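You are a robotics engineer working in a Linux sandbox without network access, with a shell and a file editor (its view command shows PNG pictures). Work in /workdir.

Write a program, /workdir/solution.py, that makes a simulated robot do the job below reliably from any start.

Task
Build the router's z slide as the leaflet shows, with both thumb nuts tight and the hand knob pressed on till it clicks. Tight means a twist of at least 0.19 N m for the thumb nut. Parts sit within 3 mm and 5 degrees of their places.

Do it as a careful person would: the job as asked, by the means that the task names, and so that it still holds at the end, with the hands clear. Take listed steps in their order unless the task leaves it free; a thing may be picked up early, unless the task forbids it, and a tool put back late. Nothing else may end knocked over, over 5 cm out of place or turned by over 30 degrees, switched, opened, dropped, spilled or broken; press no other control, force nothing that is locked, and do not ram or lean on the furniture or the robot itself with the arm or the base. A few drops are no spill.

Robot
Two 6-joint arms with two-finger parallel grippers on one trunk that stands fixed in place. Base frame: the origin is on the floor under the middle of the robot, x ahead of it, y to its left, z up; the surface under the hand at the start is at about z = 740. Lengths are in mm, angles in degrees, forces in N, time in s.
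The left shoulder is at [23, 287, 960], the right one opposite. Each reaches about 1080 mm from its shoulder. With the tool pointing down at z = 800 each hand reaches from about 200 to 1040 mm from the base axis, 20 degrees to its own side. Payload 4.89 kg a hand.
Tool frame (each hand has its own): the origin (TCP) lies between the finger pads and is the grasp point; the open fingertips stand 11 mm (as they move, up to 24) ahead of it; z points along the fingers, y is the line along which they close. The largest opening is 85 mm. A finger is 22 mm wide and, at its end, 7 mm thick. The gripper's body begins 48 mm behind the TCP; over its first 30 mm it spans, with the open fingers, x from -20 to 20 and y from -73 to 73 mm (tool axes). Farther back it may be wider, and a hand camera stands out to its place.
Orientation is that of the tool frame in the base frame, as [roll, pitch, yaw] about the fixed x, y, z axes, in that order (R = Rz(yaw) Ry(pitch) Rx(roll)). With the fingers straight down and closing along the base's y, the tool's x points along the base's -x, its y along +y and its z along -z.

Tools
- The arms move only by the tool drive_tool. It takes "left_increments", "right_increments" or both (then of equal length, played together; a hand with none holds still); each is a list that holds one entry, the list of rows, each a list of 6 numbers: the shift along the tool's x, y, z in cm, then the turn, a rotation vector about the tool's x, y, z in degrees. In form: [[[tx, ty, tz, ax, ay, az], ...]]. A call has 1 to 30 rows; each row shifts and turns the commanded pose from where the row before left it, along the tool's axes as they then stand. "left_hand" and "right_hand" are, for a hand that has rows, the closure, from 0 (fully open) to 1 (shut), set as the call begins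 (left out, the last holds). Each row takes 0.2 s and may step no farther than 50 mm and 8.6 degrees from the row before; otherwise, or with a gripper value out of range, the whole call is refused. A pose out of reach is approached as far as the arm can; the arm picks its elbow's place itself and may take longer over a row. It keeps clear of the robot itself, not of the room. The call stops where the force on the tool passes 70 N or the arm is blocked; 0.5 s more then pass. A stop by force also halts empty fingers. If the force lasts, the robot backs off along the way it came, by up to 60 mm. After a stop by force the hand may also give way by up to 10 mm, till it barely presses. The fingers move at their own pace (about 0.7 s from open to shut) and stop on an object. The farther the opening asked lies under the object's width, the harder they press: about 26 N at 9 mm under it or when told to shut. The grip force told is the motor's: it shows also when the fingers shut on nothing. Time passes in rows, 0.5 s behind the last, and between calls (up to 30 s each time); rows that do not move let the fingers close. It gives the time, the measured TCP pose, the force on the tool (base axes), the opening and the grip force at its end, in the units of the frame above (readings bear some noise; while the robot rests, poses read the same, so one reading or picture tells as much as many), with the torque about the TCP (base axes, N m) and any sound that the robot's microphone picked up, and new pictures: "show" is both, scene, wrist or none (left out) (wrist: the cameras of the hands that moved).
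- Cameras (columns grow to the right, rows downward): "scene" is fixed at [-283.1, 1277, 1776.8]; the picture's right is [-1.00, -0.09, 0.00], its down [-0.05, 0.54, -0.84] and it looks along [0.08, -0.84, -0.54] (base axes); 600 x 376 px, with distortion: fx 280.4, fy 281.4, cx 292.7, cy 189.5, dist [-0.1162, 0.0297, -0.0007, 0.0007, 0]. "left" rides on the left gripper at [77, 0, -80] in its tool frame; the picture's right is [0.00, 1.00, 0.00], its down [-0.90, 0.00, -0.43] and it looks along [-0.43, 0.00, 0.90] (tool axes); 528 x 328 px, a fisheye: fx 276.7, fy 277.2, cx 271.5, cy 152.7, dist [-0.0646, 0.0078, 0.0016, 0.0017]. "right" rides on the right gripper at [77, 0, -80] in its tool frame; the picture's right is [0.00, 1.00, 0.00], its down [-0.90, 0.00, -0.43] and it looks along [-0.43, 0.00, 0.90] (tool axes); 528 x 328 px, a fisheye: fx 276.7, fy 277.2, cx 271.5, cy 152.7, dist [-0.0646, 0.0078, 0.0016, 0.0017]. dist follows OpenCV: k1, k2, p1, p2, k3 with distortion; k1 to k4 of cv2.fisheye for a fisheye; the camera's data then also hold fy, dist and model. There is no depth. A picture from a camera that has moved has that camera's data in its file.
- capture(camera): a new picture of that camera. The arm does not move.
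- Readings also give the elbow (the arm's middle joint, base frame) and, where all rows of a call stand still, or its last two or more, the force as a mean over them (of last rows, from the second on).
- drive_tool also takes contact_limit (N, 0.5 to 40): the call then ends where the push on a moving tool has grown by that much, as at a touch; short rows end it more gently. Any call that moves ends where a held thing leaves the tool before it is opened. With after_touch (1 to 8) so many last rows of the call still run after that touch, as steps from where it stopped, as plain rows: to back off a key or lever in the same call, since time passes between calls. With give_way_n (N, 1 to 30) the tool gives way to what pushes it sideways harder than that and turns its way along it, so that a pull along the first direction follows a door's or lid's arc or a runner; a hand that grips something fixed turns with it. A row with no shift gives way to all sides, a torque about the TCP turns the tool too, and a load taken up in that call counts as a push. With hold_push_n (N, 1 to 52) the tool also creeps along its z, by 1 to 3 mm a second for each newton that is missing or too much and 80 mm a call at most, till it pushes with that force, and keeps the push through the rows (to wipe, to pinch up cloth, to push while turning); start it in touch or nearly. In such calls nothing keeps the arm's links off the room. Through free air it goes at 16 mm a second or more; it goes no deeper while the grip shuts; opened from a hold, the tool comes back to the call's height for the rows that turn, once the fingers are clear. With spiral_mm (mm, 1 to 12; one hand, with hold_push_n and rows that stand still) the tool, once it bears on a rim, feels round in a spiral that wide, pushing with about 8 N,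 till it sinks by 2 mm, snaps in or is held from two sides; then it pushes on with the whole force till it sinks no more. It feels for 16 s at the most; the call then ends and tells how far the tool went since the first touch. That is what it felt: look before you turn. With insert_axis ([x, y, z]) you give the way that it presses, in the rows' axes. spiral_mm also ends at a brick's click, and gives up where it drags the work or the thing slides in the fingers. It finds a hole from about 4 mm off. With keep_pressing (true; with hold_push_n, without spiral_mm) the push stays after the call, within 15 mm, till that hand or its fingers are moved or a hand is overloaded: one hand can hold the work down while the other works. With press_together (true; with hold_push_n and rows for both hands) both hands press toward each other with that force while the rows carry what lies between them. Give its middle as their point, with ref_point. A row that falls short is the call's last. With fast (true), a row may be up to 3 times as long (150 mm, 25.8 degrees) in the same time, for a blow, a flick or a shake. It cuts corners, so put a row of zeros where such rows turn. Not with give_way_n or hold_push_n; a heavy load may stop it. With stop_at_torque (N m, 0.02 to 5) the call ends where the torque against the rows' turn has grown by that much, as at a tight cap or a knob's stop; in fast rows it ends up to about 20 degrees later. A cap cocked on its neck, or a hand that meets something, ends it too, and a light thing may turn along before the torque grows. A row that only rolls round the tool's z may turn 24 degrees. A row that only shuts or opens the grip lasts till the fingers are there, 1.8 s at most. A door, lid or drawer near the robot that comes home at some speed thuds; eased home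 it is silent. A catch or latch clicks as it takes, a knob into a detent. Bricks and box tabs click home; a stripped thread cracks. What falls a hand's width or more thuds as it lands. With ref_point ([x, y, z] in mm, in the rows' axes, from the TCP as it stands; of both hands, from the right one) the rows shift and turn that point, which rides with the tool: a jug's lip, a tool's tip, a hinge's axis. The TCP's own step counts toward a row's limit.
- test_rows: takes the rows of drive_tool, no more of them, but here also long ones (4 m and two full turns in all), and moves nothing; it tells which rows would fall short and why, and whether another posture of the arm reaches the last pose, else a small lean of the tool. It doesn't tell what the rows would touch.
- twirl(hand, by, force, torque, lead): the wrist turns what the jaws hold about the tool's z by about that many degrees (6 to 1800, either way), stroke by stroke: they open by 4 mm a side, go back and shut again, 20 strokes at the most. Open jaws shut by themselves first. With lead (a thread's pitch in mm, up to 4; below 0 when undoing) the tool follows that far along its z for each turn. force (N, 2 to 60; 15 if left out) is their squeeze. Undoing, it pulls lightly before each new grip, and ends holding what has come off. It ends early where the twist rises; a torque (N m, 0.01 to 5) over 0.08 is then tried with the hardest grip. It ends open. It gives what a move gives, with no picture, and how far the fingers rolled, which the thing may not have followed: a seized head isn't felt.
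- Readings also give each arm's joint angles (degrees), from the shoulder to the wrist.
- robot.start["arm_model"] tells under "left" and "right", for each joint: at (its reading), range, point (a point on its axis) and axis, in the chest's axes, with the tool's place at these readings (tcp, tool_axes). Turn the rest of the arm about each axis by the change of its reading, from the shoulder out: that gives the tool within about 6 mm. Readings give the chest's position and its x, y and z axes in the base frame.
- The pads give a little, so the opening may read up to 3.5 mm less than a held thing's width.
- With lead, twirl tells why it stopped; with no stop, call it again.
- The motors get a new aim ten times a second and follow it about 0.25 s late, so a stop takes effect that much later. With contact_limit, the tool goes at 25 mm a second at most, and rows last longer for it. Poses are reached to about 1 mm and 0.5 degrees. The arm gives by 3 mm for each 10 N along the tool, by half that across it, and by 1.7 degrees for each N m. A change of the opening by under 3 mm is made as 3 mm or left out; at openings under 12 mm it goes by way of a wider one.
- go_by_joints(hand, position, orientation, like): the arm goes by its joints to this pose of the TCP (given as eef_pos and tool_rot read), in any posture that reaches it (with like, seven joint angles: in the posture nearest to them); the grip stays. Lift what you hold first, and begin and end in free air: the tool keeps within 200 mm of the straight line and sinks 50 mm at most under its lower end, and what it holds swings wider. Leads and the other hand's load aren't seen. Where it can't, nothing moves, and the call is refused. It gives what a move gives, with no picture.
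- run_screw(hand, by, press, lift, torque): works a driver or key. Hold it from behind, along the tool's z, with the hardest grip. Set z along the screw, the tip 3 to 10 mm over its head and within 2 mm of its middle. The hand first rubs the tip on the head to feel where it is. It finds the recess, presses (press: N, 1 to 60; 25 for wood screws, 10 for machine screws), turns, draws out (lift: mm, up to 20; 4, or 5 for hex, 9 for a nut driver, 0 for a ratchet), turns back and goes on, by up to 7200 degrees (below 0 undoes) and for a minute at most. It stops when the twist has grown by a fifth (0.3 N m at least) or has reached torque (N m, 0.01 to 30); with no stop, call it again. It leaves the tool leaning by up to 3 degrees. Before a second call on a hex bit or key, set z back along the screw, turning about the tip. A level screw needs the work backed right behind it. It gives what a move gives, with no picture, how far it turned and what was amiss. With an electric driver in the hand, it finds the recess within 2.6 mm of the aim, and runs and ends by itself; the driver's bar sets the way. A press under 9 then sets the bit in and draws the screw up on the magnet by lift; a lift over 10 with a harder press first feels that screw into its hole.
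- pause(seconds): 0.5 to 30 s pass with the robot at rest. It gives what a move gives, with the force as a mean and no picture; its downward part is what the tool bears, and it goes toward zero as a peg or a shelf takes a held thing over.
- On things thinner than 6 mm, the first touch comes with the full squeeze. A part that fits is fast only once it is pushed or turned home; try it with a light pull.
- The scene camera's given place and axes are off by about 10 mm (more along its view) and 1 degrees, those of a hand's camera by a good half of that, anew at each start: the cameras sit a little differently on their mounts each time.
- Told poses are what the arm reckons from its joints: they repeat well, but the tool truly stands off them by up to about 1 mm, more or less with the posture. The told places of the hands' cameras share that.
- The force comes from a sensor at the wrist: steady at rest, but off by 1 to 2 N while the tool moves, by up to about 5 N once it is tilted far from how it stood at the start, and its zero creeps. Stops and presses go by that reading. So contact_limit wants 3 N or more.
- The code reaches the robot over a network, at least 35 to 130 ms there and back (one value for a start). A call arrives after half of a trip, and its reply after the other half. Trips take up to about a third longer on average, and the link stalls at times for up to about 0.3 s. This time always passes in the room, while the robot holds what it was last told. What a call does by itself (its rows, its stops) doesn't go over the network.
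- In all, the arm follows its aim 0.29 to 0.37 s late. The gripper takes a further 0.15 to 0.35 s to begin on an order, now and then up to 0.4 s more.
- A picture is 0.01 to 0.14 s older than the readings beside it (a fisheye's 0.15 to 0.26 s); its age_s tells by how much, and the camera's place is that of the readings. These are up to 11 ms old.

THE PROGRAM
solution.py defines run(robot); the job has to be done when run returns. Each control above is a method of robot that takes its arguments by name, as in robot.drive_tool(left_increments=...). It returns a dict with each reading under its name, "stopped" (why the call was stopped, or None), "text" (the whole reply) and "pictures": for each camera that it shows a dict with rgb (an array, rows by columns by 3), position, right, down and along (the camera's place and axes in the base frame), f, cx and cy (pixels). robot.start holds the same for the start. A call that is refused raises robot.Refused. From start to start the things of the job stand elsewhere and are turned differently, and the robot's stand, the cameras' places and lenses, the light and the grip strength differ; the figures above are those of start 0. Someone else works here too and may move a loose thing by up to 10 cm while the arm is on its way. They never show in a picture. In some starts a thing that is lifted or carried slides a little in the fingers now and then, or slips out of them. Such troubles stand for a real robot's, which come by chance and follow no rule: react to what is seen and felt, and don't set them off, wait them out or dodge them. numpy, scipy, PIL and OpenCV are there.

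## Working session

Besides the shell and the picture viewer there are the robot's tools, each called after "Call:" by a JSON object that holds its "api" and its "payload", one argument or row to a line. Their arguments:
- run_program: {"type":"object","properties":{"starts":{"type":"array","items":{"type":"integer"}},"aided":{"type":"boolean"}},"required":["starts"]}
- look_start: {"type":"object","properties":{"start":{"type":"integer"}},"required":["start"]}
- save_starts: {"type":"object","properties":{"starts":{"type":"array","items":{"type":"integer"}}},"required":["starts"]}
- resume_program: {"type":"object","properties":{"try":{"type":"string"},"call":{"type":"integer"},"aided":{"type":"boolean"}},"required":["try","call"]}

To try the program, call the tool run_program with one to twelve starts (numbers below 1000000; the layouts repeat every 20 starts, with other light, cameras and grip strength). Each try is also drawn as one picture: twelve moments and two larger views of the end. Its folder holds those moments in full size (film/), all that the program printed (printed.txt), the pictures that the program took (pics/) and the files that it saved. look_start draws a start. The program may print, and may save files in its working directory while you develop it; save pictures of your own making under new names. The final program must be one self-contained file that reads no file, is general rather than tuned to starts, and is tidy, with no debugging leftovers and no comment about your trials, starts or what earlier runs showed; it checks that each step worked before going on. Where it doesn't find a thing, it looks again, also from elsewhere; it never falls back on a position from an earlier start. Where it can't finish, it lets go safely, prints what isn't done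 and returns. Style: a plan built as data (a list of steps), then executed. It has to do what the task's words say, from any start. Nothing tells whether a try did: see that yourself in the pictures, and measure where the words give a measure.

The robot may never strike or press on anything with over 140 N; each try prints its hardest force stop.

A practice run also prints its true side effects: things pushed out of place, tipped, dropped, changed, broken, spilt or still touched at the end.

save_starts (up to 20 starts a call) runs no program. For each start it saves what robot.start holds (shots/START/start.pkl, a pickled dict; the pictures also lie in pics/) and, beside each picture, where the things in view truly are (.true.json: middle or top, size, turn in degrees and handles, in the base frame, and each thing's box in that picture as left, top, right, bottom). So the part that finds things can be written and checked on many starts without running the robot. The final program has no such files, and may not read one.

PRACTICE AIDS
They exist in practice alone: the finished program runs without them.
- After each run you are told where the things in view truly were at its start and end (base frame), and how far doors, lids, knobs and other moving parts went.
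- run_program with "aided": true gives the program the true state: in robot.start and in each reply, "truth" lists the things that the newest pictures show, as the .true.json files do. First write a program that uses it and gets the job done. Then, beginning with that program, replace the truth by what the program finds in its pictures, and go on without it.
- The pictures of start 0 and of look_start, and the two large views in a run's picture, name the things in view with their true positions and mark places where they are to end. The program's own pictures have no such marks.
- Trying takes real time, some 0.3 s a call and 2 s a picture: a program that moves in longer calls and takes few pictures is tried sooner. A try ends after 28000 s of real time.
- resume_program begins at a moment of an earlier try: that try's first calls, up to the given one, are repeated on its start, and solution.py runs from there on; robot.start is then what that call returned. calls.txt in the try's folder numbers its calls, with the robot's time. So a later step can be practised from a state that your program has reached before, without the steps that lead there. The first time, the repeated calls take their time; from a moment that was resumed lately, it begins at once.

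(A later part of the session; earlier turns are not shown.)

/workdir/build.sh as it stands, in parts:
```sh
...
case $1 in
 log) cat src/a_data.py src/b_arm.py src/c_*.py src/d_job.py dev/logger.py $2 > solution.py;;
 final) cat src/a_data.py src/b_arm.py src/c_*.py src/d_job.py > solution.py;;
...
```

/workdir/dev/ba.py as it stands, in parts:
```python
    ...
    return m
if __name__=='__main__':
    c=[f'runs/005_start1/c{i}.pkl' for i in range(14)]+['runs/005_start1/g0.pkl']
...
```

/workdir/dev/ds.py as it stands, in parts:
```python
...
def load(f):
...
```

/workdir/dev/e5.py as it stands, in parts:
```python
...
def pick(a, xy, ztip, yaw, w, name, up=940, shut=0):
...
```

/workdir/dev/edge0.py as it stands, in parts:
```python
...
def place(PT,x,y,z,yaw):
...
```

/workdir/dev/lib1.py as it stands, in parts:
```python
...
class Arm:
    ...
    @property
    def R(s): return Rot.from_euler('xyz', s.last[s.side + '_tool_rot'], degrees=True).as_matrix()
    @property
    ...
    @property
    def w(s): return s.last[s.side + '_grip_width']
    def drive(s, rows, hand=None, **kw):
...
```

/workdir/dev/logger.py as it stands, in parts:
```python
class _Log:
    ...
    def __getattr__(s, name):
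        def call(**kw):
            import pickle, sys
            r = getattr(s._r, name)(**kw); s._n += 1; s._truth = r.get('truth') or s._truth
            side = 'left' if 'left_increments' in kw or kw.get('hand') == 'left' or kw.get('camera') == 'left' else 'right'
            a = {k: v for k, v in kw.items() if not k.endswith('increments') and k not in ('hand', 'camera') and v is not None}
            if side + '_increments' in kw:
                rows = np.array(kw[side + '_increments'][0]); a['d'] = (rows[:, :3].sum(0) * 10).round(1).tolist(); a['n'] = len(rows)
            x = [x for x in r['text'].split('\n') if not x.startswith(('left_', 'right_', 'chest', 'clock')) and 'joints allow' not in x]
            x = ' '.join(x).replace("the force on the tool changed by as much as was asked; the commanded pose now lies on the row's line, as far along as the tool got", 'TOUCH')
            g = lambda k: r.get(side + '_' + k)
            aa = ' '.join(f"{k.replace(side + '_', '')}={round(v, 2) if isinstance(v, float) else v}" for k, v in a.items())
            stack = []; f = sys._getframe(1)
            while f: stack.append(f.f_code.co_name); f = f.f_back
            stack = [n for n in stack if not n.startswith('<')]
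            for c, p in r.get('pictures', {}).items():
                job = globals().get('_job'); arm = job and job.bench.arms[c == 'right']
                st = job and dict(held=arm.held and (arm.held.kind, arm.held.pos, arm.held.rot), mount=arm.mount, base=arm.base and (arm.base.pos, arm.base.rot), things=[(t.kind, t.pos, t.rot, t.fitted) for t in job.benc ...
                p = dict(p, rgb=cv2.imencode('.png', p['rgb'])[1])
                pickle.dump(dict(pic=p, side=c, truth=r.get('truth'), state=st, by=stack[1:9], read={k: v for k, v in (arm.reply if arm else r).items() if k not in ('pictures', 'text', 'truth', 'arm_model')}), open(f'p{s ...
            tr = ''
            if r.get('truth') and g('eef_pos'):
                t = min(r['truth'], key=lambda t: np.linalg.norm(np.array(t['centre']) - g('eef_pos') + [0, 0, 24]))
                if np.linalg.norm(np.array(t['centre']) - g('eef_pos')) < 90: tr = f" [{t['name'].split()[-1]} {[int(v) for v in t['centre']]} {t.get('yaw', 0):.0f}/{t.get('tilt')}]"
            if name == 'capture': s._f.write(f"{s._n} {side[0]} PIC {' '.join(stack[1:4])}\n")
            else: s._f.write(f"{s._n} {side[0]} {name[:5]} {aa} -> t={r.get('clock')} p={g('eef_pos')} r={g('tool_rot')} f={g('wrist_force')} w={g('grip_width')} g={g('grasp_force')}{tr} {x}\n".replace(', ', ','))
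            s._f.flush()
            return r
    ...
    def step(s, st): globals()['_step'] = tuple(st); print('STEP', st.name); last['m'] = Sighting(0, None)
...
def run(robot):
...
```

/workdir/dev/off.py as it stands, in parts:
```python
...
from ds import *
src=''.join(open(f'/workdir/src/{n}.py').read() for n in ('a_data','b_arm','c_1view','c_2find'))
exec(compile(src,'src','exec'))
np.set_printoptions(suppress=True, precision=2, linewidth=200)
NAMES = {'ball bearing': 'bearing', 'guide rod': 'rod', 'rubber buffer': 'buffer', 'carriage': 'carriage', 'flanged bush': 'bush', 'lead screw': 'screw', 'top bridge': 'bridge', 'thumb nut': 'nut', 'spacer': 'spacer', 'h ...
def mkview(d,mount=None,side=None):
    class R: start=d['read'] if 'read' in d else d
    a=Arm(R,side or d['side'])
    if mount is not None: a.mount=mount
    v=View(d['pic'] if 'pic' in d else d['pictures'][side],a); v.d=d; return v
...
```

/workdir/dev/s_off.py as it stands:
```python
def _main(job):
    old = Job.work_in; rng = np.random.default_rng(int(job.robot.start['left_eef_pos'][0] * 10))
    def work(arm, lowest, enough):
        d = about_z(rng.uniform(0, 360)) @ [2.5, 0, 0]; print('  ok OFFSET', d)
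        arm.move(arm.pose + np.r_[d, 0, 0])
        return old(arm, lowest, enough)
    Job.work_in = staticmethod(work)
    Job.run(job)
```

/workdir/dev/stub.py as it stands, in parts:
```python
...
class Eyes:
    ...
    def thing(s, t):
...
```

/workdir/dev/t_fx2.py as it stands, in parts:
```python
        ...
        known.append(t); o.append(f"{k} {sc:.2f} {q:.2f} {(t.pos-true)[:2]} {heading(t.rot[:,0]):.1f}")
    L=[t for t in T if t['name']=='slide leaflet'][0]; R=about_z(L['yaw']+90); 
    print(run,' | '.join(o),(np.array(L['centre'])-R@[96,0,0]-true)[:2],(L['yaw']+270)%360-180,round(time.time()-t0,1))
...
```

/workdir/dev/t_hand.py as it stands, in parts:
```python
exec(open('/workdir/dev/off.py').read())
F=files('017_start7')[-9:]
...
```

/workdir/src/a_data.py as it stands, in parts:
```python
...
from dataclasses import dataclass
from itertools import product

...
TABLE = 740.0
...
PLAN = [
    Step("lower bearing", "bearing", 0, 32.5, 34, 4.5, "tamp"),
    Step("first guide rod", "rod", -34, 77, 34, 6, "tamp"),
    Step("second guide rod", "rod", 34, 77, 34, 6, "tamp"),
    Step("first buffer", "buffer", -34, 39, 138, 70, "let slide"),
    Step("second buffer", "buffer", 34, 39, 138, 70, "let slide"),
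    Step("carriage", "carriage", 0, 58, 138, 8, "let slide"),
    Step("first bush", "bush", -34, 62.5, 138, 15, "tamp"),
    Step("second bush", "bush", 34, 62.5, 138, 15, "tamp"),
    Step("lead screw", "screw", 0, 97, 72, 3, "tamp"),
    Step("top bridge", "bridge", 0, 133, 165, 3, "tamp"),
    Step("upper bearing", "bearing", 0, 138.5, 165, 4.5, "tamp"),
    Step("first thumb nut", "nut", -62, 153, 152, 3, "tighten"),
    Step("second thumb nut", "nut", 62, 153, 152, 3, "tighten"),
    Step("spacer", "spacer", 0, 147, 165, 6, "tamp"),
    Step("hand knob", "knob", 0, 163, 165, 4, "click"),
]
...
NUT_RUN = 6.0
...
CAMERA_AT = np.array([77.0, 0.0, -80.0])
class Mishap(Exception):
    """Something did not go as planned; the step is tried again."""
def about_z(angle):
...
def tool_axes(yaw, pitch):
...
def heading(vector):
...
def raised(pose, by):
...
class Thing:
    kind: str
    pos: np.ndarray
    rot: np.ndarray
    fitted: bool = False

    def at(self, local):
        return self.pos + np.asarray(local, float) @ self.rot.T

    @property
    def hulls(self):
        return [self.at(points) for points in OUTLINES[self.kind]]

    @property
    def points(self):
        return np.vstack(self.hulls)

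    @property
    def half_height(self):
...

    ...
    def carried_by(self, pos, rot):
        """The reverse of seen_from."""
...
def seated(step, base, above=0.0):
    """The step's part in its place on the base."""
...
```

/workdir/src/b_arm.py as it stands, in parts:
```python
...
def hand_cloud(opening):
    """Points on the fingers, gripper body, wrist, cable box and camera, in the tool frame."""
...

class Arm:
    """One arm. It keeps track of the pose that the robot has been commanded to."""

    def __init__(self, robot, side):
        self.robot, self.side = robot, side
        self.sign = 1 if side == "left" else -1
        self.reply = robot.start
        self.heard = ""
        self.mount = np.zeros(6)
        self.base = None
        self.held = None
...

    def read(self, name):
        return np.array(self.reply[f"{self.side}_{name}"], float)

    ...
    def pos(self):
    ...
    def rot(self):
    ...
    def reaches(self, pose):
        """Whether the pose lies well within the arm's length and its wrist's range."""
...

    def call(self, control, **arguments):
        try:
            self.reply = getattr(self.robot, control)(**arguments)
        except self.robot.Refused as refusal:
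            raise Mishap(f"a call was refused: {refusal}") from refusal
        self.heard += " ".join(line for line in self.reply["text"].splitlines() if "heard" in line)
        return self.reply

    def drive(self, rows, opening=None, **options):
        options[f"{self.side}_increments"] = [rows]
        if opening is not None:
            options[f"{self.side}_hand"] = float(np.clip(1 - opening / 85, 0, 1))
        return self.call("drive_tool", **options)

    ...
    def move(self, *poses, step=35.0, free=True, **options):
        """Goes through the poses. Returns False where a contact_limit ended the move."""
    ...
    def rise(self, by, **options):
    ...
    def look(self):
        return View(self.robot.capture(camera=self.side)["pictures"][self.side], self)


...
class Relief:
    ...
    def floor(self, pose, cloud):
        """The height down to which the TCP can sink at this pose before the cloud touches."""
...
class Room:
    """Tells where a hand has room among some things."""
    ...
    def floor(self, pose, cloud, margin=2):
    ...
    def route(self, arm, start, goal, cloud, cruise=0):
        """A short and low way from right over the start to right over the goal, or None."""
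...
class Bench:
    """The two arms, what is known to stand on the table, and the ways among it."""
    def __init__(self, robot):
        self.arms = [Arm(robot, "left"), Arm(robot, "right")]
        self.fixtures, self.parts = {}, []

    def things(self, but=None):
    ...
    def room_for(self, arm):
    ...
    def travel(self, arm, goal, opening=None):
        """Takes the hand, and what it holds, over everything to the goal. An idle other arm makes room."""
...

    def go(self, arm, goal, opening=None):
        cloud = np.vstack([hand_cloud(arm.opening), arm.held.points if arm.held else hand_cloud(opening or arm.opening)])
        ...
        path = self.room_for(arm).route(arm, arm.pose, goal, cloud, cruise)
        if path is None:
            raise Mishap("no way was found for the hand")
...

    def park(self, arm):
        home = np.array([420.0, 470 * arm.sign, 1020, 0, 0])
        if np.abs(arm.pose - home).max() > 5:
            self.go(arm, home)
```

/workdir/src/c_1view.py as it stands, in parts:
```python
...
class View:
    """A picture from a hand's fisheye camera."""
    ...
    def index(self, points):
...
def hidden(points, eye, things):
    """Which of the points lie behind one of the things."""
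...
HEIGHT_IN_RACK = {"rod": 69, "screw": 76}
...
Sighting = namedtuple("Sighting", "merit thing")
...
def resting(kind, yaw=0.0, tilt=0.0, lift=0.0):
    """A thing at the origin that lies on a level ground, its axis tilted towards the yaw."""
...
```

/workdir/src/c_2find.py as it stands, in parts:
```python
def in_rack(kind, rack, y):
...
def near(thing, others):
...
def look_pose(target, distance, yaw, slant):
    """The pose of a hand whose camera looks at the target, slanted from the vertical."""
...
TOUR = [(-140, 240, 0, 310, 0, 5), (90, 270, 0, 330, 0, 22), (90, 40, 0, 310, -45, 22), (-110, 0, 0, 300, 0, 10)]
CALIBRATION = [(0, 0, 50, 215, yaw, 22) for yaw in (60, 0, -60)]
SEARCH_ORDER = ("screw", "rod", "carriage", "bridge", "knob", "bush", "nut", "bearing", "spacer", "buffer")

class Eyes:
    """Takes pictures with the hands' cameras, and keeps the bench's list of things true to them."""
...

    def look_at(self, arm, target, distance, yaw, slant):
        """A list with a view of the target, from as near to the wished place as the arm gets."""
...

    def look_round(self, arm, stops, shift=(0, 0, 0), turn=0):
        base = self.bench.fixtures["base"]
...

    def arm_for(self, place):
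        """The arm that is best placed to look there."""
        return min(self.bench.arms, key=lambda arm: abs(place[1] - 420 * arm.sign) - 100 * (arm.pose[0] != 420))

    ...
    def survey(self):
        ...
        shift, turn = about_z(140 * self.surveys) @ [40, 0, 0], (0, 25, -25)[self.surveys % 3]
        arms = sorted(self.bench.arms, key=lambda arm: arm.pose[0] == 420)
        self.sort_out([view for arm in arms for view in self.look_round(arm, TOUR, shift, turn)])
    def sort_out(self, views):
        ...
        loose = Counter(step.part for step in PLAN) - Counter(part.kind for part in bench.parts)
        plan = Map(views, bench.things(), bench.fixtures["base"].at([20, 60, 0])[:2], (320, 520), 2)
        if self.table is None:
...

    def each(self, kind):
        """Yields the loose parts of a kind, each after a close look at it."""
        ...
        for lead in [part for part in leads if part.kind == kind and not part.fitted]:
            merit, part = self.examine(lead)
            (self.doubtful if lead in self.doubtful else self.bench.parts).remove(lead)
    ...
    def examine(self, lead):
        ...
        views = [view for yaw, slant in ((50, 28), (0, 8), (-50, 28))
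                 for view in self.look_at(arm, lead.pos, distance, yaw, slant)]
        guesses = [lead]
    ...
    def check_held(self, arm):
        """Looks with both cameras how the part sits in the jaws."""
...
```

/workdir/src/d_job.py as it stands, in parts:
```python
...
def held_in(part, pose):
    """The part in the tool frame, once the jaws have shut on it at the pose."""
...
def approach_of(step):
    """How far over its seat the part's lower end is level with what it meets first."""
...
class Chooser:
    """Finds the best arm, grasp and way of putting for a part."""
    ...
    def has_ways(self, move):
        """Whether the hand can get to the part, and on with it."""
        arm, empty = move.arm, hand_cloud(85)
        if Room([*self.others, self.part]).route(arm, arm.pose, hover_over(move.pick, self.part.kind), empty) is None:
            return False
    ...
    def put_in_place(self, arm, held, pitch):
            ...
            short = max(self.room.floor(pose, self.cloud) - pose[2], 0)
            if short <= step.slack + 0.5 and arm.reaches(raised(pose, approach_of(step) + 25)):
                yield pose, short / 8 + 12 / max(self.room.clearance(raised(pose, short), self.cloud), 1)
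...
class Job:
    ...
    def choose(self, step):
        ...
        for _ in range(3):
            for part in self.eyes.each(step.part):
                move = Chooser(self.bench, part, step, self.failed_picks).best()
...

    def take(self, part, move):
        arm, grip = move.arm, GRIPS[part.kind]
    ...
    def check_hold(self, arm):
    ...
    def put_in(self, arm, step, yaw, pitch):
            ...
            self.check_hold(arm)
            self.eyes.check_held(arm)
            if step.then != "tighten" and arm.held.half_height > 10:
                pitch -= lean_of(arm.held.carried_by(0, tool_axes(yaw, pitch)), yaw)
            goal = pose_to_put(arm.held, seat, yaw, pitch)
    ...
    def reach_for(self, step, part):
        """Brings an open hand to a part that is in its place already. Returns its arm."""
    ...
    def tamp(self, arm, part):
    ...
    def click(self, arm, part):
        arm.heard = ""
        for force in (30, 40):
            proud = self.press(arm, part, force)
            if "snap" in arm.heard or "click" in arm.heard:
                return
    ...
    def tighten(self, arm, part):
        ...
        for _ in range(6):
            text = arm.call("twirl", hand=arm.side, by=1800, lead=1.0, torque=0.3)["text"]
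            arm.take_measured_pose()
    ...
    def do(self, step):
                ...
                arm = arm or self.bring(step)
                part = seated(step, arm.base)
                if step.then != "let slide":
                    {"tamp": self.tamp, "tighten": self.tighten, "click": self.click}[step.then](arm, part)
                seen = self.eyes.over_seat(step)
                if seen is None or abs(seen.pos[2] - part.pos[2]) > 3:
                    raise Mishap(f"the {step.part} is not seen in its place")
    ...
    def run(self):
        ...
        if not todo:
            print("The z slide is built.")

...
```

```bash
cd /workdir && cat > dev/kin.py <<'E'
"""Kinematic dry run: fake robot, true places."""
import sys,json,pickle,time,traceback
exec(compile(''.join(open(f'/workdir/src/{n}.py').read() for n in ('a_data','b_arm','c_1view','c_2find','d_job')),'src','exec'))
np.set_printoptions(suppress=True, precision=0, linewidth=200)
NAMES = {'ball bearing': 'bearing', 'guide rod': 'rod', 'rubber buffer': 'buffer', 'carriage': 'carriage', 'flanged bush': 'bush', 'lead screw': 'screw', 'top bridge': 'bridge', 'thumb nut': 'nut', 'spacer': 'spacer', 'hand knob': 'knob'}
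OUT=[]
def say(*a): OUT.append(' '.join(map(str,a)))
class Fake:
    Refused=KeyError
    def __init__(s,n):
        s.start=pickle.load(open(f'/workdir/shots/{n}/start.pkl','rb')); s.r={k:v for k,v in s.start.items() if k.startswith(('left','right'))}; s.n=0; s.job=None
    def drive_tool(s,**k):
        side='left' if 'left_increments' in k else 'right'; r=s.r=dict(s.r); s.n+=1
        p=np.array(r[side+'_eef_pos'],float); R=Rotation.from_euler('xyz',r[side+'_tool_rot'],degrees=True).as_matrix()
        arm=s.job.bench.arms[side=='right']; yaw=arm.pose[3]; bad=None
        for row in k[side+'_increments'][0]:
            p=p+R@np.array(row[:3])*10; R=R@Rotation.from_rotvec(row[3:],degrees=True).as_matrix()
            yaw+=(heading(R[:,1])-90-yaw+180)%360-180; a=R[:,2]@about_z(yaw); pose=np.r_[p,yaw,np.degrees(np.arctan2(a[0],-a[2]))]
            if not arm.reaches(pose): bad=pose
        if bad is not None:
            f=sys._getframe(3); say('  REACH',side,bad,f.f_code.co_name,f.f_back.f_code.co_name,f.f_back.f_back.f_code.co_name)
        r[side+'_eef_pos']=p; r[side+'_tool_rot']=Rotation.from_matrix(R).as_euler('xyz',degrees=True); r[side+'_joint angles']=[0,0,0,0,0,0,yaw]
        if side+'_hand' in k: r[side+'_grip_width']=max(85*(1-k[side+'_hand']),0)
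        r['text']=''; r['stopped']=None; return r
def layout(n):
    T={}
    for c in ['left','right','scene']:
        for t in json.load(open(f'/workdir/shots/{n}/pics/000_{c}.true.json'))['things']: T[(t['name'],tuple(t['centre']))]=t
    T=list(T.values()); P=[]
    for t in T:
        if t['name'] in NAMES: P.append(Thing(NAMES[t['name']],np.array(t['centre']),about_z(t['yaw'])))
    rack=[p.pos for p in P if p.kind=='screw'] or [np.mean([p.pos for p in P if p.kind=='rod'],0)]
    rack=np.r_[rack[0][:2],TABLE]; b=rack-[50,215,0]; I=np.eye(3)
    leaf=[t for t in T if t['name']=='slide leaflet']
    lp=np.r_[leaf[0]['centre'][0]-96,leaf[0]['centre'][1],TABLE] if leaf else b+[175,0,0]
    F=dict(base=Thing('base',b,I),rack=Thing('rack',rack,I),board=Thing('board',b+[15,-215,0],I),leaflet=Thing('leaflet',lp,I))
    for kind,c in (Counter(s.part for s in PLAN)-Counter(p.kind for p in P)).items():
        for i in range(c):
            if kind in HEIGHT_IN_RACK: P.append(in_rack(kind,F['rack'],0 if kind=='screw' else [y for y in (-55,55) if all(np.linalg.norm(p.pos[:2]-rack[:2]-[0,y])>5 for p in P)][0]))
            else:
                t=resting(kind); t.pos+=b+[-200+45*len(P)%130,330,0]; P.append(t)
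    return F,P
class V:
    def __init__(s,arm): s.eye=arm.pos+arm.rot@CAMERA_AT; s.pose=arm.pose; s.arm=arm; s.blind=np.zeros((2,2),bool); s.tool=arm.pos,arm.rot
Arm.look=lambda s:V(s)
def sees(v,t,others): return 1-hidden(t.points[::3],v.eye,near(t,others)).mean()
_la=Eyes.look_at; LOOKS=[]
def la(s,arm,target,*a,**k):
    r=_la(s,arm,target,*a,**k); LOOKS.extend(r); return r
Eyes.look_at=la
class Map:
    def __init__(s,*a): pass
    def candidates(s,*a,**k): return []
def settle(guess,views,others,thorough=False):
    vis=[sees(v,guess,others) for v in views]
    if sum(x>.6 for x in vis)<2: say('  VIEWS',guess.kind,guess.pos,np.round(100*np.array(vis)),[v.pose for v in views])
    return Sighting(.7*(max(vis)>.5),guess)
def in_jaws(held,own,beside,others):
    t=held.carried_by(*own.tool)
    if not beside or sees(beside[0],t,others)<.4: say('  WATCH',held.kind,own.pose,[(v.pose,round(sees(v,t,others),1)) for v in beside])
    return held
Eyes.confirm=lambda *a:None
Eyes.survey=lambda s:say('  SURVEY')
def over_seat(s,step):
    LOOKS.clear(); arm=s.arm_for(seated(step,s.bench.fixtures['base']).pos); _os(s,step)
    t=seated(step,arm.base); vis=[sees(v,t,s.bench.things()) for v in LOOKS]
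    if len(vis)<2: say('  SEATVIEWS',step.name,vis)
    if step.then=='tighten': t.pos[2]-=NUT_RUN
    return t
_os=Eyes.over_seat; Eyes.over_seat=over_seat; colour_match=lambda *a:0
Job.holds=staticmethod(lambda arm:True)
_press=Job.press
def press(s,*a): _press(s,*a); a[0].heard='snap'; return 0
Job.press=press
def tighten(s,arm,part): part.pos[2]-=NUT_RUN; arm.rise(14); s.tamp(arm,part)
Job.tighten=tighten
_best=Chooser.best
def best(s):
    m=_best(s)
    if not m: say('  NO MOVE',s.part.kind,s.part.pos,round(s.part.tilt),round(heading(s.part.rot[:,2])),'grasps',len(s.grasps))
    elif not m.final or abs(m.place[4])>10 or VERB: say('  MOVE',s.part.kind,m.arm.side,m.pick,m.place,m.final,round(m.cost))
    return m
Chooser.best=best; VERB=0
def make(n):
    r=Fake(n); j=r.job=Job(r); j.bench.fixtures,j.bench.parts=layout(n)
    for a in j.bench.arms: a.base=j.bench.fixtures['base']
    j.eyes.get_bearings=lambda p:[j.eyes.look_round(a,TOUR+CALIBRATION) for a in j.bench.arms]
    return j
print_=print; print=say
if __name__=='__main__':
    for n in map(int,sys.argv[1:]):
        OUT.clear(); t=time.time(); j=make(n)
        try: j.run()
        except Exception: say(traceback.format_exc())
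        print_('==',n,j.bench.fixtures['base'].pos[:2],j.robot.n,'calls',round(time.time()-t),'s'); print_(''.join(o.replace('array','')+'\n' for o in list(dict.fromkeys(OUT))[:9] if 'is built' not in o),end='')
E
cat > kin.sh <<'E'
#!/bin/bash
export OMP_NUM_THREADS=1; cd /workdir
python3 ${1:-dev/kin.py} 0 1 2 3 4 5 6 7 8 9 > /tmp/a 2>&1 & python3 ${1:-dev/kin.py} 10 11 12 13 14 15 16 17 18 19 > /tmp/b 2>&1; wait; cat /tmp/a /tmp/b | tr -s ' ' | sed 's/\. / /g; s/\.]/]/g' | cut -c1-170
E
chmod +x kin.sh; time ./kin.sh
```

```text
== 0 [795 0] 455 calls 18 s
 VIEWS rod [845 160 809] [50 50 50] [([833., 146., 919., 50., 2]), ([846., 160., 920., 0., -8]), ([833., 174., 919., -50., 2])]
 VIEWS rod [845 270 809] [50 50 50] [([833., 256., 919., 50., 2]), ([856., 270., 920., 0., -12]), ([833., 284., 919., -50., 2])]
 SURVEY
first guide rod: no rod was found that a hand can take
second guide rod: no rod was found that a hand can take
 WATCH spacer [795 0 946 0 0] [(([ 653., 0., 1032., 0., 38]), np.float64(0.4))]
 VIEWS knob [870 -14 750] [0 0 0] [([857., -14., 849., 0., 2]), ([857., -14., 849., 0., 2]), ([857., -14., 849., 0., 2])]
hand knob: no knob was found that a hand can take
== 1 [595 0] 474 calls 20 s
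 VIEWS rod [645 160 809] [50 50 50] [([633., 146., 919., 50., 2]), ([665., 160., 919., 0., -18]), ([633., 174., 919., -50., 2])]
 VIEWS rod [645 270 809] [50 50 50] [([633., 256., 919., 50., 2]), ([665., 270., 919., 0., -18]), ([633., 284., 919., -50., 2])]
 SURVEY
first guide rod: no rod was found that a hand can take
second guide rod: no rod was found that a hand can take
 MOVE nut right [ 565 -115 771 90 16] [ 429 -132 770 15 16] False 13
 WATCH spacer [595 0 946 0 0] [(([ 453., -0., 1032., 0., 38]), np.float64(0.3))]
== 2 [695 0] 462 calls 18 s
 VIEWS rod [745 160 809] [50 50 50] [([733., 146., 919., 50., 2]), ([765., 160., 919., 0., -18]), ([733., 174., 919., -50., 2])]
 VIEWS rod [745 270 809] [50 50 50] [([733., 256., 919., 50., 2]), ([765., 270., 919., 0., -18]), ([733., 284., 919., -50., 2])]
 SURVEY
first guide rod: no rod was found that a hand can take
second guide rod: no rod was found that a hand can take
 MOVE buffer right [765 -73 769 0 -24] [700 -26 803 60 -24] True 26
second thumb nut: no way was found for the hand
 WATCH spacer [695 0 946 -15 0] [(([ 558., 37., 1032., -15., 38]), np.float64(0.3))]
== 3 [795 50] 481 calls 20 s
 VIEWS rod [845 210 809] [50 50 50] [([833., 196., 919., 50., 2]), ([856., 210., 920., 0., -12]), ([833., 224., 919., -50., 2])]
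 VIEWS rod [845 320 809] [50 50 50] [([833., 306., 919., 50., 2]), ([856., 320., 920., 0., -12]), ([833., 334., 919., -50., 2])]
 SURVEY
first guide rod: no rod was found that a hand can take
second guide rod: no rod was found that a hand can take
 MOVE nut right [ 794 -280 768 -75 0] [605 160 768 -8 0] False 4
== 4 [645 150] 505 calls 27 s
 VIEWS rod [695 310 809] [50 50 50] [([683., 296., 919., 50., 2]), ([715., 310., 919., 0., -18]), ([683., 324., 919., -50., 2])]
 VIEWS rod [695 420 809] [50 50 50] [([683., 406., 919., 50., 2]), ([715., 420., 919., 0., -18]), ([683., 434., 919., -50., 2])]
 SURVEY
first guide rod: no rod was found that a hand can take
second guide rod: no rod was found that a hand can take
lead screw: no way was found for the hand
top bridge: no way was found for the hand
first thumb nut: no way was found for the hand
second thumb nut: no way was found for the hand
== 5 [745 0] 463 calls 19 s
 VIEWS rod [795 160 809] [50 50 50] [([783., 146., 919., 50., 2]), ([815., 160., 919., 0., -18]), ([783., 174., 919., -50., 2])]
 VIEWS rod [795 270 809] [50 50 50] [([783., 256., 919., 50., 2]), ([815., 270., 919., 0., -18]), ([783., 284., 919., -50., 2])]
 SURVEY
first guide rod: no rod was found that a hand can take
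second guide rod: no rod was found that a hand can take
second thumb nut: no way was found for the hand
 WATCH spacer [745 0 946 0 0] [(([ 603., -0., 1032., 0., 38]), np.float64(0.4))]
== 6 [595 100] 486 calls 23 s
 VIEWS rod [645 260 809] [50 50 50] [([633., 246., 919., 50., 2]), ([665., 260., 919., 0., -18]), ([633., 274., 919., -50., 2])]
 VIEWS rod [645 370 809] [50 50 50] [([633., 356., 919., 50., 2]), ([665., 370., 919., 0., -18]), ([633., 384., 919., -50., 2])]
 SURVEY
first guide rod: no rod was found that a hand can take
second guide rod: no rod was found that a hand can take
lead screw: no way was found for the hand
top bridge: no way was found for the hand
 WATCH spacer [595 100 946 0 0] [(([ 453., 100., 1032., 0., 38]), np.float64(0.3))]
hand knob: no way was found for the hand
== 7 [695 100] 474 calls 20 s
 VIEWS rod [745 260 809] [50 50 50] [([733., 246., 919., 50., 2]), ([765., 260., 919., 0., -18]), ([733., 274., 919., -50., 2])]
 VIEWS rod [745 370 809] [50 50 50] [([733., 356., 919., 50., 2]), ([765., 370., 919., 0., -18]), ([733., 384., 919., -50., 2])]
 SURVEY
first guide rod: no rod was found that a hand can take
second guide rod: no rod was found that a hand can take
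first thumb nut: no way was found for the hand
second thumb nut: no way was found for the hand
 WATCH spacer [695 100 946 22 0] [(([ 562., 52., 1032., 20., 38]), np.float64(0.4))]
== 8 [745 0] 470 calls 17 s
 VIEWS rod [795 160 809] [50 50 50] [([783., 146., 919., 50., 2]), ([815., 160., 919., 0., -18]), ([783., 174., 919., -50., 2])]
 VIEWS rod [795 270 809] [50 50 50] [([783., 256., 919., 50., 2]), ([815., 270., 919., 0., -18]), ([783., 284., 919., -50., 2])]
 SURVEY
first guide rod: no rod was found that a hand can take
second guide rod: no rod was found that a hand can take
 VIEWS nut [816 12 748] [ 0 100 0] [([806., 12., 842., 0., 2]), ([822., 12., 842., 0., -8]), ([806., 12., 842., 0., 2])]
 MOVE nut left [ 819 13 770 -165 8] [592 140 769 -8 8] False 10
 WATCH spacer [745 0 946 0 0] [(([ 603., 0., 1032., 0., 38]), np.float64(0.3))]
== 9 [745 100] 508 calls 22 s
 VIEWS rod [795 260 809] [50 50 50] [([783., 246., 919., 50., 2]), ([815., 260., 919., 0., -18]), ([783., 274., 919., -50., 2])]
 VIEWS rod [795 370 809] [50 50 50] [([783., 356., 919., 50., 2]), ([815., 370., 919., 0., -18]), ([783., 384., 919., -50., 2])]
 SURVEY
first guide rod: no rod was found that a hand can take
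second guide rod: no rod was found that a hand can take
 MOVE buffer right [ 678 -163 769 0 24] [740 126 803 60 24] True 15
lead screw: no way was found for the hand
top bridge: no way was found for the hand
 MOVE nut right [ 712 -225 768 82 0] [545 220 768 15 0] False 4
== 10 [845 100] 50 calls 13 s
lower bearing: no way was found for the hand
Stopped: too many tries Not done: lower bearing, first guide rod, second guide rod, first buffer, second buffer, carriage, first bush, second bush, lead screw, top bridge
The right hand is not clear: no way was found for the hand.
== 11 [745 50] 480 calls 21 s
 VIEWS rod [795 210 809] [50 50 50] [([783., 196., 919., 50., 2]), ([815., 210., 919., 0., -18]), ([783., 224., 919., -50., 2])]
 VIEWS rod [795 320 809] [50 50 50] [([783., 306., 919., 50., 2]), ([815., 320., 919., 0., -18]), ([783., 334., 919., -50., 2])]
 SURVEY
first guide rod: no rod was found that a hand can take
second guide rod: no rod was found that a hand can take
lead screw: no way was found for the hand
top bridge: no way was found for the hand
 WATCH spacer [745 50 946 0 0] [(([ 603., 50., 1032., 0., 38]), np.float64(0.3))]
== 12 [595 0] 469 calls 21 s
 VIEWS rod [645 160 809] [50 50 50] [([633., 146., 919., 50., 2]), ([665., 160., 919., 0., -18]), ([633., 174., 919., -50., 2])]
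 VIEWS rod [645 270 809] [50 50 50] [([633., 256., 919., 50., 2]), ([665., 270., 919., 0., -18]), ([633., 284., 919., -50., 2])]
 SURVEY
first guide rod: no rod was found that a hand can take
second guide rod: no rod was found that a hand can take
 NO MOVE buffer [763 -78 745] 0 0 grasps 0
second buffer: no buffer was found that a hand can take
second thumb nut: no way was found for the hand
 WATCH spacer [595 0 946 0 0] [(([ 453., -0., 1032., 0., 38]), np.float64(0.4))]
== 13 [745 0] 474 calls 19 s
 VIEWS rod [795 160 809] [50 50 50] [([783., 146., 919., 50., 2]), ([815., 160., 919., 0., -18]), ([783., 174., 919., -50., 2])]
 VIEWS rod [795 270 809] [50 50 50] [([783., 256., 919., 50., 2]), ([815., 270., 919., 0., -18]), ([783., 284., 919., -50., 2])]
 SURVEY
first guide rod: no rod was found that a hand can take
second guide rod: no rod was found that a hand can take
 MOVE nut right [667 -40 770 0 8] [582 0 769 -8 8] False 6
 WATCH nut [745 62 934 0 0] [(([ 603., 62., 1022., 0., 38]), np.float64(0.3))]
 WATCH spacer [745 0 946 0 0] [(([ 603., 0., 1032., 0., 38]), np.float64(0.4))]
== 14 [695 100] 495 calls 25 s
 VIEWS rod [745 260 809] [50 50 50] [([733., 246., 919., 50., 2]), ([765., 260., 919., 0., -18]), ([733., 274., 919., -50., 2])]
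 VIEWS rod [745 370 809] [50 50 50] [([733., 356., 919., 50., 2]), ([765., 370., 919., 0., -18]), ([733., 384., 919., -50., 2])]
 SURVEY
first guide rod: no rod was found that a hand can take
second guide rod: no rod was found that a hand can take
lead screw: no way was found for the hand
top bridge: no way was found for the hand
first thumb nut: no way was found for the hand
second thumb nut: no way was found for the hand
== 15 [745 100] 504 calls 22 s
 VIEWS rod [795 260 809] [50 50 50] [([783., 246., 919., 50., 2]), ([815., 260., 919., 0., -18]), ([783., 274., 919., -50., 2])]
 VIEWS rod [795 370 809] [50 50 50] [([783., 356., 919., 50., 2]), ([815., 370., 919., 0., -18]), ([783., 384., 919., -50., 2])]
 SURVEY
first guide rod: no rod was found that a hand can take
second guide rod: no rod was found that a hand can take
 MOVE nut left [ 815 166 771 -165 24] [ 576 -139 770 -8 24] False 20
 MOVE nut right [751 -24 771 90 24] [536 218 770 15 24] False 19
 WATCH spacer [745 100 946 0 0] [(([ 603., 100., 1032., 0., 38]), np.float64(0.4))]
hand knob: no way was found for the hand
== 16 [695 0] 448 calls 18 s
 VIEWS rod [745 160 809] [50 50 50] [([733., 146., 919., 50., 2]), ([765., 160., 919., 0., -18]), ([733., 174., 919., -50., 2])]
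 VIEWS rod [745 270 809] [50 50 50] [([733., 256., 919., 50., 2]), ([765., 270., 919., 0., -18]), ([733., 284., 919., -50., 2])]
 SURVEY
first guide rod: no rod was found that a hand can take
second guide rod: no rod was found that a hand can take
 WATCH spacer [695 0 946 15 0] [(([ 558., -37., 1032., 15., 38]), np.float64(0.3))]
== 17 [695 50] 483 calls 21 s
 VIEWS rod [745 210 809] [50 50 50] [([733., 196., 919., 50., 2]), ([765., 210., 919., 0., -18]), ([733., 224., 919., -50., 2])]
 VIEWS rod [745 320 809] [50 50 50] [([733., 306., 919., 50., 2]), ([765., 320., 919., 0., -18]), ([733., 334., 919., -50., 2])]
 SURVEY
first guide rod: no rod was found that a hand can take
second guide rod: no rod was found that a hand can take
 NO MOVE carriage [869 233 754] 0 0 grasps 0
carriage: no carriage was found that a hand can take
first bush: no way was found for the hand
second bush: no way was found for the hand
== 18 [795 0] 458 calls 16 s
 VIEWS rod [845 160 809] [50 50 50] [([833., 146., 919., 50., 2]), ([846., 160., 920., 0., -8]), ([833., 174., 919., -50., 2])]
 VIEWS rod [845 270 809] [50 50 50] [([833., 256., 919., 50., 2]), ([856., 270., 920., 0., -12]), ([833., 284., 919., -50., 2])]
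 SURVEY
first guide rod: no rod was found that a hand can take
second guide rod: no rod was found that a hand can take
 MOVE buffer right [ 727 -144 769 0 24] [790 -26 803 -60 24] True 15
 WATCH buffer [790 -26 921 -60 24] [(([ 626., -34., 1018., -0., 38]), np.float64(0.3))]
 MOVE spacer right [1003 -296 769 0 16] [788 0 911 0 16] True 11
 WATCH spacer [788 0 948 0 16] [(([ 546., -0., 1085., 0., 38]), np.float64(0.3))]
== 19 [745 50] 493 calls 20 s
 VIEWS rod [795 210 809] [50 50 50] [([783., 196., 919., 50., 2]), ([815., 210., 919., 0., -18]), ([783., 224., 919., -50., 2])]
 VIEWS rod [795 320 809] [50 50 50] [([783., 306., 919., 50., 2]), ([815., 320., 919., 0., -18]), ([783., 334., 919., -50., 2])]
 SURVEY
first guide rod: no rod was found that a hand can take
second guide rod: no rod was found that a hand can take
 NO MOVE buffer [752 -67 745] 0 0 grasps 0
second buffer: no buffer was found that a hand can take
lead screw: no way was found for the hand
top bridge: no way was found for the hand
real	3m24.218s
user	6m18.447s
sys	0m17.957s
```

```bash
cd /workdir && python3 - <<'E'
s=open('dev/kin.py').read()
s=s.replace("def sees(v,t,others): return 1-hidden(t.points[::3],v.eye,near(t,others)).mean()","def sees(v,t,others): P=t.points[::3]; return 1-hidden(P[P[:,2]>t.pos[2]-20],v.eye,near(t,others)).mean()")
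s=s.replace("else b+[175,0,0]","else np.r_[max([b[0]+165]+[p.points[:,0].max()+20 for p in P if abs(p.pos[1]-b[1])<240 and p.pos[2]<800]),b[1],TABLE]")
s=s.replace("sees(beside[0],t,others)<.4","sees(beside[0],t,others)<.25")
s=s.replace("def make(n):","""_go=Bench.go
def go(s,arm,goal,*a):
    try: _go(s,arm,goal,*a)
    except Mishap:
        f=sys._getframe(1); say('  NOWAY',arm.side,arm.pose,goal,f.f_code.co_name,f.f_back.f_code.co_name,f.f_back.f_back.f_code.co_name); raise
Bench.go=go
def make(n):""").replace("[:9] if 'is built' not in o","[:5] if 'is built' not in o and 'no way' not in o")
open('dev/kin.py','w').write(s)
E
export OMP_NUM_THREADS=1; python3 dev/kin.py 10 4 > /tmp/a & python3 dev/kin.py 2 9 >/tmp/b; wait; cat /tmp/a /tmp/b | tr -s ' ' | sed 's/\. / /g; s/\.]/]/g' | cut -c1-170
```

```text
== 10 [845 100] 50 calls 12 s
 NOWAY right [843 98 806 45 8] [ 420 -470 1020 0 0] park travel look_at
Stopped: too many tries Not done: lower bearing, first guide rod, second guide rod, first buffer, second buffer, carriage, first bush, second bush, lead screw, top bridge
 NOWAY right [843 98 806 45 8] [ 420 -470 1020 0 0] park run <module>
== 4 [645 150] 539 calls 29 s
 NOWAY right [ 420 -470 1020 0 0] [531 111 944 2 38] travel look_at la
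 NOWAY right [ 420 -470 1020 0 0] [531 179 944 2 38] travel look_at la
 NOWAY right [ 420 -470 1020 0 0] [606 42 989 70 38] travel look_at la
== 2 [695 0] 472 calls 18 s
 WATCH rod [695 -34 904 -68 0] [(([581., -39., 944., 2., 38]), np.float64(0.0))]
 WATCH rod [695 34 904 -68 0] [(([581., 29., 944., 2., 38]), np.float64(0.0))]
 MOVE buffer right [765 -73 769 0 -24] [700 -26 803 60 -24] True 26
 WATCH screw [695 0 952 0 0] [(([ 656., -108., 989., 70., 38]), np.float64(0.0))]
 NOWAY left [ 420 470 1020 0 0] [ 553 62 1022 0 38] travel look_at la
== 9 [745 100] 542 calls 26 s
 NOWAY right [ 420 -470 1020 0 0] [631 61 944 2 38] travel look_at la
 NOWAY right [ 420 -470 1020 0 0] [631 129 944 2 38] travel look_at la
 MOVE buffer right [ 678 -163 769 0 24] [740 126 803 60 24] True 15
```

```bash
cd /workdir && python3 - <<'E'
def rep(old,new,n=1):
    global s
    assert s.count(old)==n, (s.count(old),old)
    s=s.replace(old,new)
def cut(a,b): return s[s.index(a):s.index(b,s.index(a))]
s=open('src/b_arm.py').read()
rep('''class Arm:
    """One arm. It keeps track of the pose that the robot has been commanded to."""

    def __init__(self, robot, side):
        self.robot, self.side = robot, side
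        self.sign = 1 if side == "left" else -1
        self.reply = robot.start
        self.heard = ""
''','''class Link:
    """Passes calls on to the robot, and keeps its newest readings and what it has heard."""

    def __init__(self, robot):
        self.robot, self.reply, self.heard = robot, robot.start, ""

    def call(self, control, **arguments):
        try:
            self.reply = getattr(self.robot, control)(**arguments)
        except self.robot.Refused as refusal:
            raise Mishap(f"a call was refused: {refusal}") from refusal
        self.heard += " ".join(line for line in self.reply["text"].splitlines() if "heard" in line)
        return self.reply


class Arm:
    """One arm. It keeps track of the pose that the robot has been commanded to."""

    def __init__(self, link, side):
        self.link, self.side = link, side
        self.sign = 1 if side == "left" else -1
''')
rep('np.array(self.reply[f"','np.array(self.link.reply[f"')
rep(cut('    def call(self, control, **arguments):\n        try:\n            self.reply = getattr(self.robot, control)(**arguments)\n        except self.robot.Refused as refusal:\n            raise Mishap(f"a call was refused: {refusal}") from refusal\n        self.heard += " ".join(line for line in self.reply["text"].splitlines() if "heard" in line)\n        return self.reply\n\n    def drive','    def drive')+'    def drive','    def drive')
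rep('return self.call("drive_tool"','return self.link.call("drive_tool"')
rep('View(self.robot.capture','View(self.link.robot.capture')
rep('''        self.arms = [Arm(robot, "left"), Arm(robot, "right")]''','''        self.link = Link(robot)
        self.arms = [Arm(self.link, "left"), Arm(self.link, "right")]''')
rep(cut('    def go(self, arm','        if path is None:'),'''    def way(self, arm, goal, opening=None):
        cloud = np.vstack([hand_cloud(arm.opening), arm.held.points if arm.held else hand_cloud(opening or arm.opening)])
        cruise = 0 if arm.held else min(max(arm.pose[2], goal[2]), TABLE + 190)
        return self.room_for(arm).route(arm, arm.pose, goal, cloud, cruise)

    def go(self, arm, goal, opening=None):
        path = self.way(arm, goal, opening)
''')
rep('''        home = np.array([420.0, 470 * arm.sign, 1020, 0, 0])
        if np.abs(arm.pose - home).max() > 5:
            self.go(arm, home)''','''        if not arm.is_home:
            self.go(arm, arm.home)''')
rep('''        self.mount = np.zeros(6)
''','''        self.home = np.array([420.0, 470 * self.sign, 1020, 0, 0])
        self.mount = np.zeros(6)
''')
rep('''    @property
    def fingers(self):''','''    @property
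    def is_home(self):
        return np.abs(self.pose - self.home).max() < 5

    @property
    def fingers(self):''')
open('src/b_arm.py','w').write(s)

s=open('src/c_2find.py').read()
rep(cut('    def look_at(self','    def look_round'),'''    def look_at(self, arm, target, distance, yaw, slant, thing=None):
        """A list with a view of the target, from as near to the wished place as the arm gets and the thing shows."""
        room, cloud = self.bench.room_for(arm), hand_cloud(85)
        poses = (look_pose(target, distance + farther, yaw + turn, slant + flatter) for farther, flatter, turn in DODGES)
        poses = (pose for pose in poses if arm.reaches(pose) and room.floor(pose, cloud, 14) + 14 < pose[2])
        if thing:
            poses = self.in_sight(thing, poses)
        for pose in islice(poses, 6):
            if self.bench.way(arm, pose, 85) is not None:
                try:
                    self.bench.travel(arm, pose, 85)
                    return [arm.look()]
                except Mishap as mishap:
                    print(f"On the way to look: {mishap}")
        return []

    def in_sight(self, thing, poses):
        """The same poses, but those last from which the thing is partly hidden."""
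        top = thing.points[thing.points[:, 2] > thing.pos[2]][::3]
        others, worse = near(thing, self.bench.things(but=thing)), []
        for pose in poses:
            share = hidden(top, pose[:3] + tool_axes(*pose[3:]) @ CAMERA_AT, others).mean()
            if share < 0.2:
                yield pose
            else:
                worse.append((round(share, 1), len(worse), pose))
        yield from (pose for *_, pose in sorted(worse))

''')
rep('''SEARCH_ORDER =''','''# How a look gives way where it must: farther off, flatter, turned.
DODGES = sorted(product((0, 25, 50, 90, 140), (0, 5, 10, 16, 23, 31, 40, -8, -16), (0, 15, -15, 30, -30, 50, -50, 75, -75, 110, -110)),
                key=lambda dodge: dodge[0] / 4 + abs(dodge[1]) + abs(dodge[2]) / 2)
SEARCH_ORDER =''')
rep("100 * (arm.pose[0] != 420))","100 * (not arm.is_home))")
rep("key=lambda arm: arm.pose[0] == 420)","key=lambda arm: arm.is_home)")
rep('''self.look_at(arm, lead.pos, distance, yaw, slant)]''','''self.look_at(arm, lead.pos, distance, yaw, slant, lead)]''')
rep('''        plan = Map(views, bench.things(), bench.fixtures["base"].at([20, 60, 0])[:2], (320, 520), 2)''','''        plan = Map(views, bench.things(), bench.fixtures["base"].at([20, 0, 0])[:2], (320, 450), 2)''')
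rep(cut('    def each(self','            merit, part = self.examine'),'''    def each(self, kind, order):
        """Yields the loose parts of a kind, each after a close look at it."""
        leads = sorted(self.bench.parts, key=order) + self.doubtful
        for lead in [part for part in leads if part.kind == kind and not part.fitted]:
''')
open('src/c_2find.py','w').write(s)

s=open('src/a_data.py').read()
rep("from itertools import product","from itertools import islice, product")
open('src/a_data.py','w').write(s)

s=open('src/d_job.py').read()
rep('''            for part in self.eyes.each(step.part):''','''            for part in self.eyes.each(step.part, self.turn_of):''')
rep('''    def take(self, part''','''    def turn_of(self, part):
        """Parts near the base go first, before it grows tall; parts that were hard to take go last."""
        failures = sum(np.linalg.norm((pick[:3] - part.pos)[:2]) < 30 for pick in self.failed_picks)
        return failures, np.linalg.norm(part.pos - self.bench.fixtures["base"].pos)

    def take(self, part''')
rep('''        """Whether the hand can get to the part, and on with it."""
        arm, empty = move.arm, hand_cloud(85)
''','''        """Whether the hand can get to the part, on with it, and away again."""
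        arm, empty = move.arm, hand_cloud(85)
        placed = held_in(self.part, move.pick).carried_by(move.place[:3], tool_axes(*move.place[3:]))
        if Room([*self.others, placed]).route(arm, raised(move.place, 30), arm.home, self.cloud) is None:
            return False
''')
rep('''            if short <= step.slack + 0.5 and arm.reaches(raised(pose, approach_of(step) + 25)):''','''            if short <= step.slack + 0.5 and arm.reaches(raised(pose, max(approach_of(step) + 25, TABLE + 195 - pose[2]))):''')
rep('''        arm.heard = ""
''','''        arm.link.heard = ""
''')
rep('''"snap" in arm.heard or "click" in arm.heard''','''"snap" in arm.link.heard or "click" in arm.link.heard''')
rep('arm.call("twirl"','arm.link.call("twirl"')
rep('''            self.eyes.check_held(arm)
''','''            self.eyes.check_held(arm)
            self.check_hold(arm)
''')
rep('''                part = seated(step, arm.base)
                if step.then != "let slide":
''','''                part = seated(step, arm.base)
                if step.then != "let slide":
                    if abs(arm.pose[4]) > 10:
                        arm = self.reach_for(step, part)
''')
open('src/d_job.py','w').write(s)
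s=open('dev/logger.py').read()
rep("(arm.reply if arm else r)","(arm.link.reply if arm else r)")
open('dev/logger.py','w').write(s)
s=open('dev/off.py').read()
rep("a=Arm(R,side","a=Arm(Link(R),side")
open('dev/off.py','w').write(s)
s=open('dev/kin.py').read()
rep("a[0].heard=","a[0].link.heard=")
rep("if not beside or sees(beside[0],t,others)<.25","if not beside or not t.is_long and sees(beside[0],t,others)<.25")
open('dev/kin.py','w').write(s)
E
./kin.sh | grep -v "^== .* calls [0-9]* s$" -B1 | grep -v '^--'
```

```text
== 0 [795 0] 479 calls 26 s
 NO MOVE knob [870 -14 750] 0 0 grasps 41
 SURVEY
hand knob: no knob was found that a hand can take
== 1 [595 0] 487 calls 26 s
 MOVE nut right [ 565 -115 771 90 16] [ 429 -132 770 15 16] False 13
== 2 [695 0] 471 calls 22 s
 MOVE buffer right [765 -73 769 0 -24] [700 -26 803 60 -24] True 26
== 3 [795 50] 495 calls 27 s
 MOVE nut right [ 794 -280 768 -75 0] [605 160 768 -8 0] False 4
== 8 [745 0] 483 calls 23 s
 MOVE nut left [ 819 13 770 -165 8] [592 140 769 -8 8] False 10
== 9 [745 100] 503 calls 29 s
 MOVE buffer right [ 678 -163 769 0 24] [740 126 803 60 24] True 15
 MOVE nut right [ 712 -225 768 82 0] [585 200 768 15 0] False 4
== 10 [845 100] 527 calls 28 s
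 MOVE bearing right [ 846 -105 776 0 24] [845 90 797 90 24] True 19
 MOVE buffer right [ 943 -169 768 0 16] [844 60 802 82 16] True 21
 MOVE nut right [924 1 771 15 16] [679 178 770 15 16] False 10
 MOVE knob right [ 819 -243 771 8 16] [839 99 924 8 16] True 8
== 13 [745 0] 486 calls 23 s
 MOVE nut right [667 -40 770 0 8] [582 0 769 -8 8] False 6
== 15 [745 100] 515 calls 29 s
 NO MOVE nut [806 164 748] 0 0 grasps 0
 MOVE nut right [751 -24 771 90 24] [ 576 -142 770 15 24] False 19
 SURVEY
second thumb nut: no nut was found that a hand can take
== 18 [795 0] 479 calls 22 s
 MOVE buffer right [ 727 -144 769 0 24] [790 -26 803 -60 24] True 15
 MOVE spacer right [1003 -296 769 0 16] [788 0 911 0 16] True 11
== 19 [745 50] 491 calls 26 s
 NO MOVE buffer [752 -67 745] 0 0 grasps 0
 SURVEY
second buffer: no buffer was found that a hand can take
```

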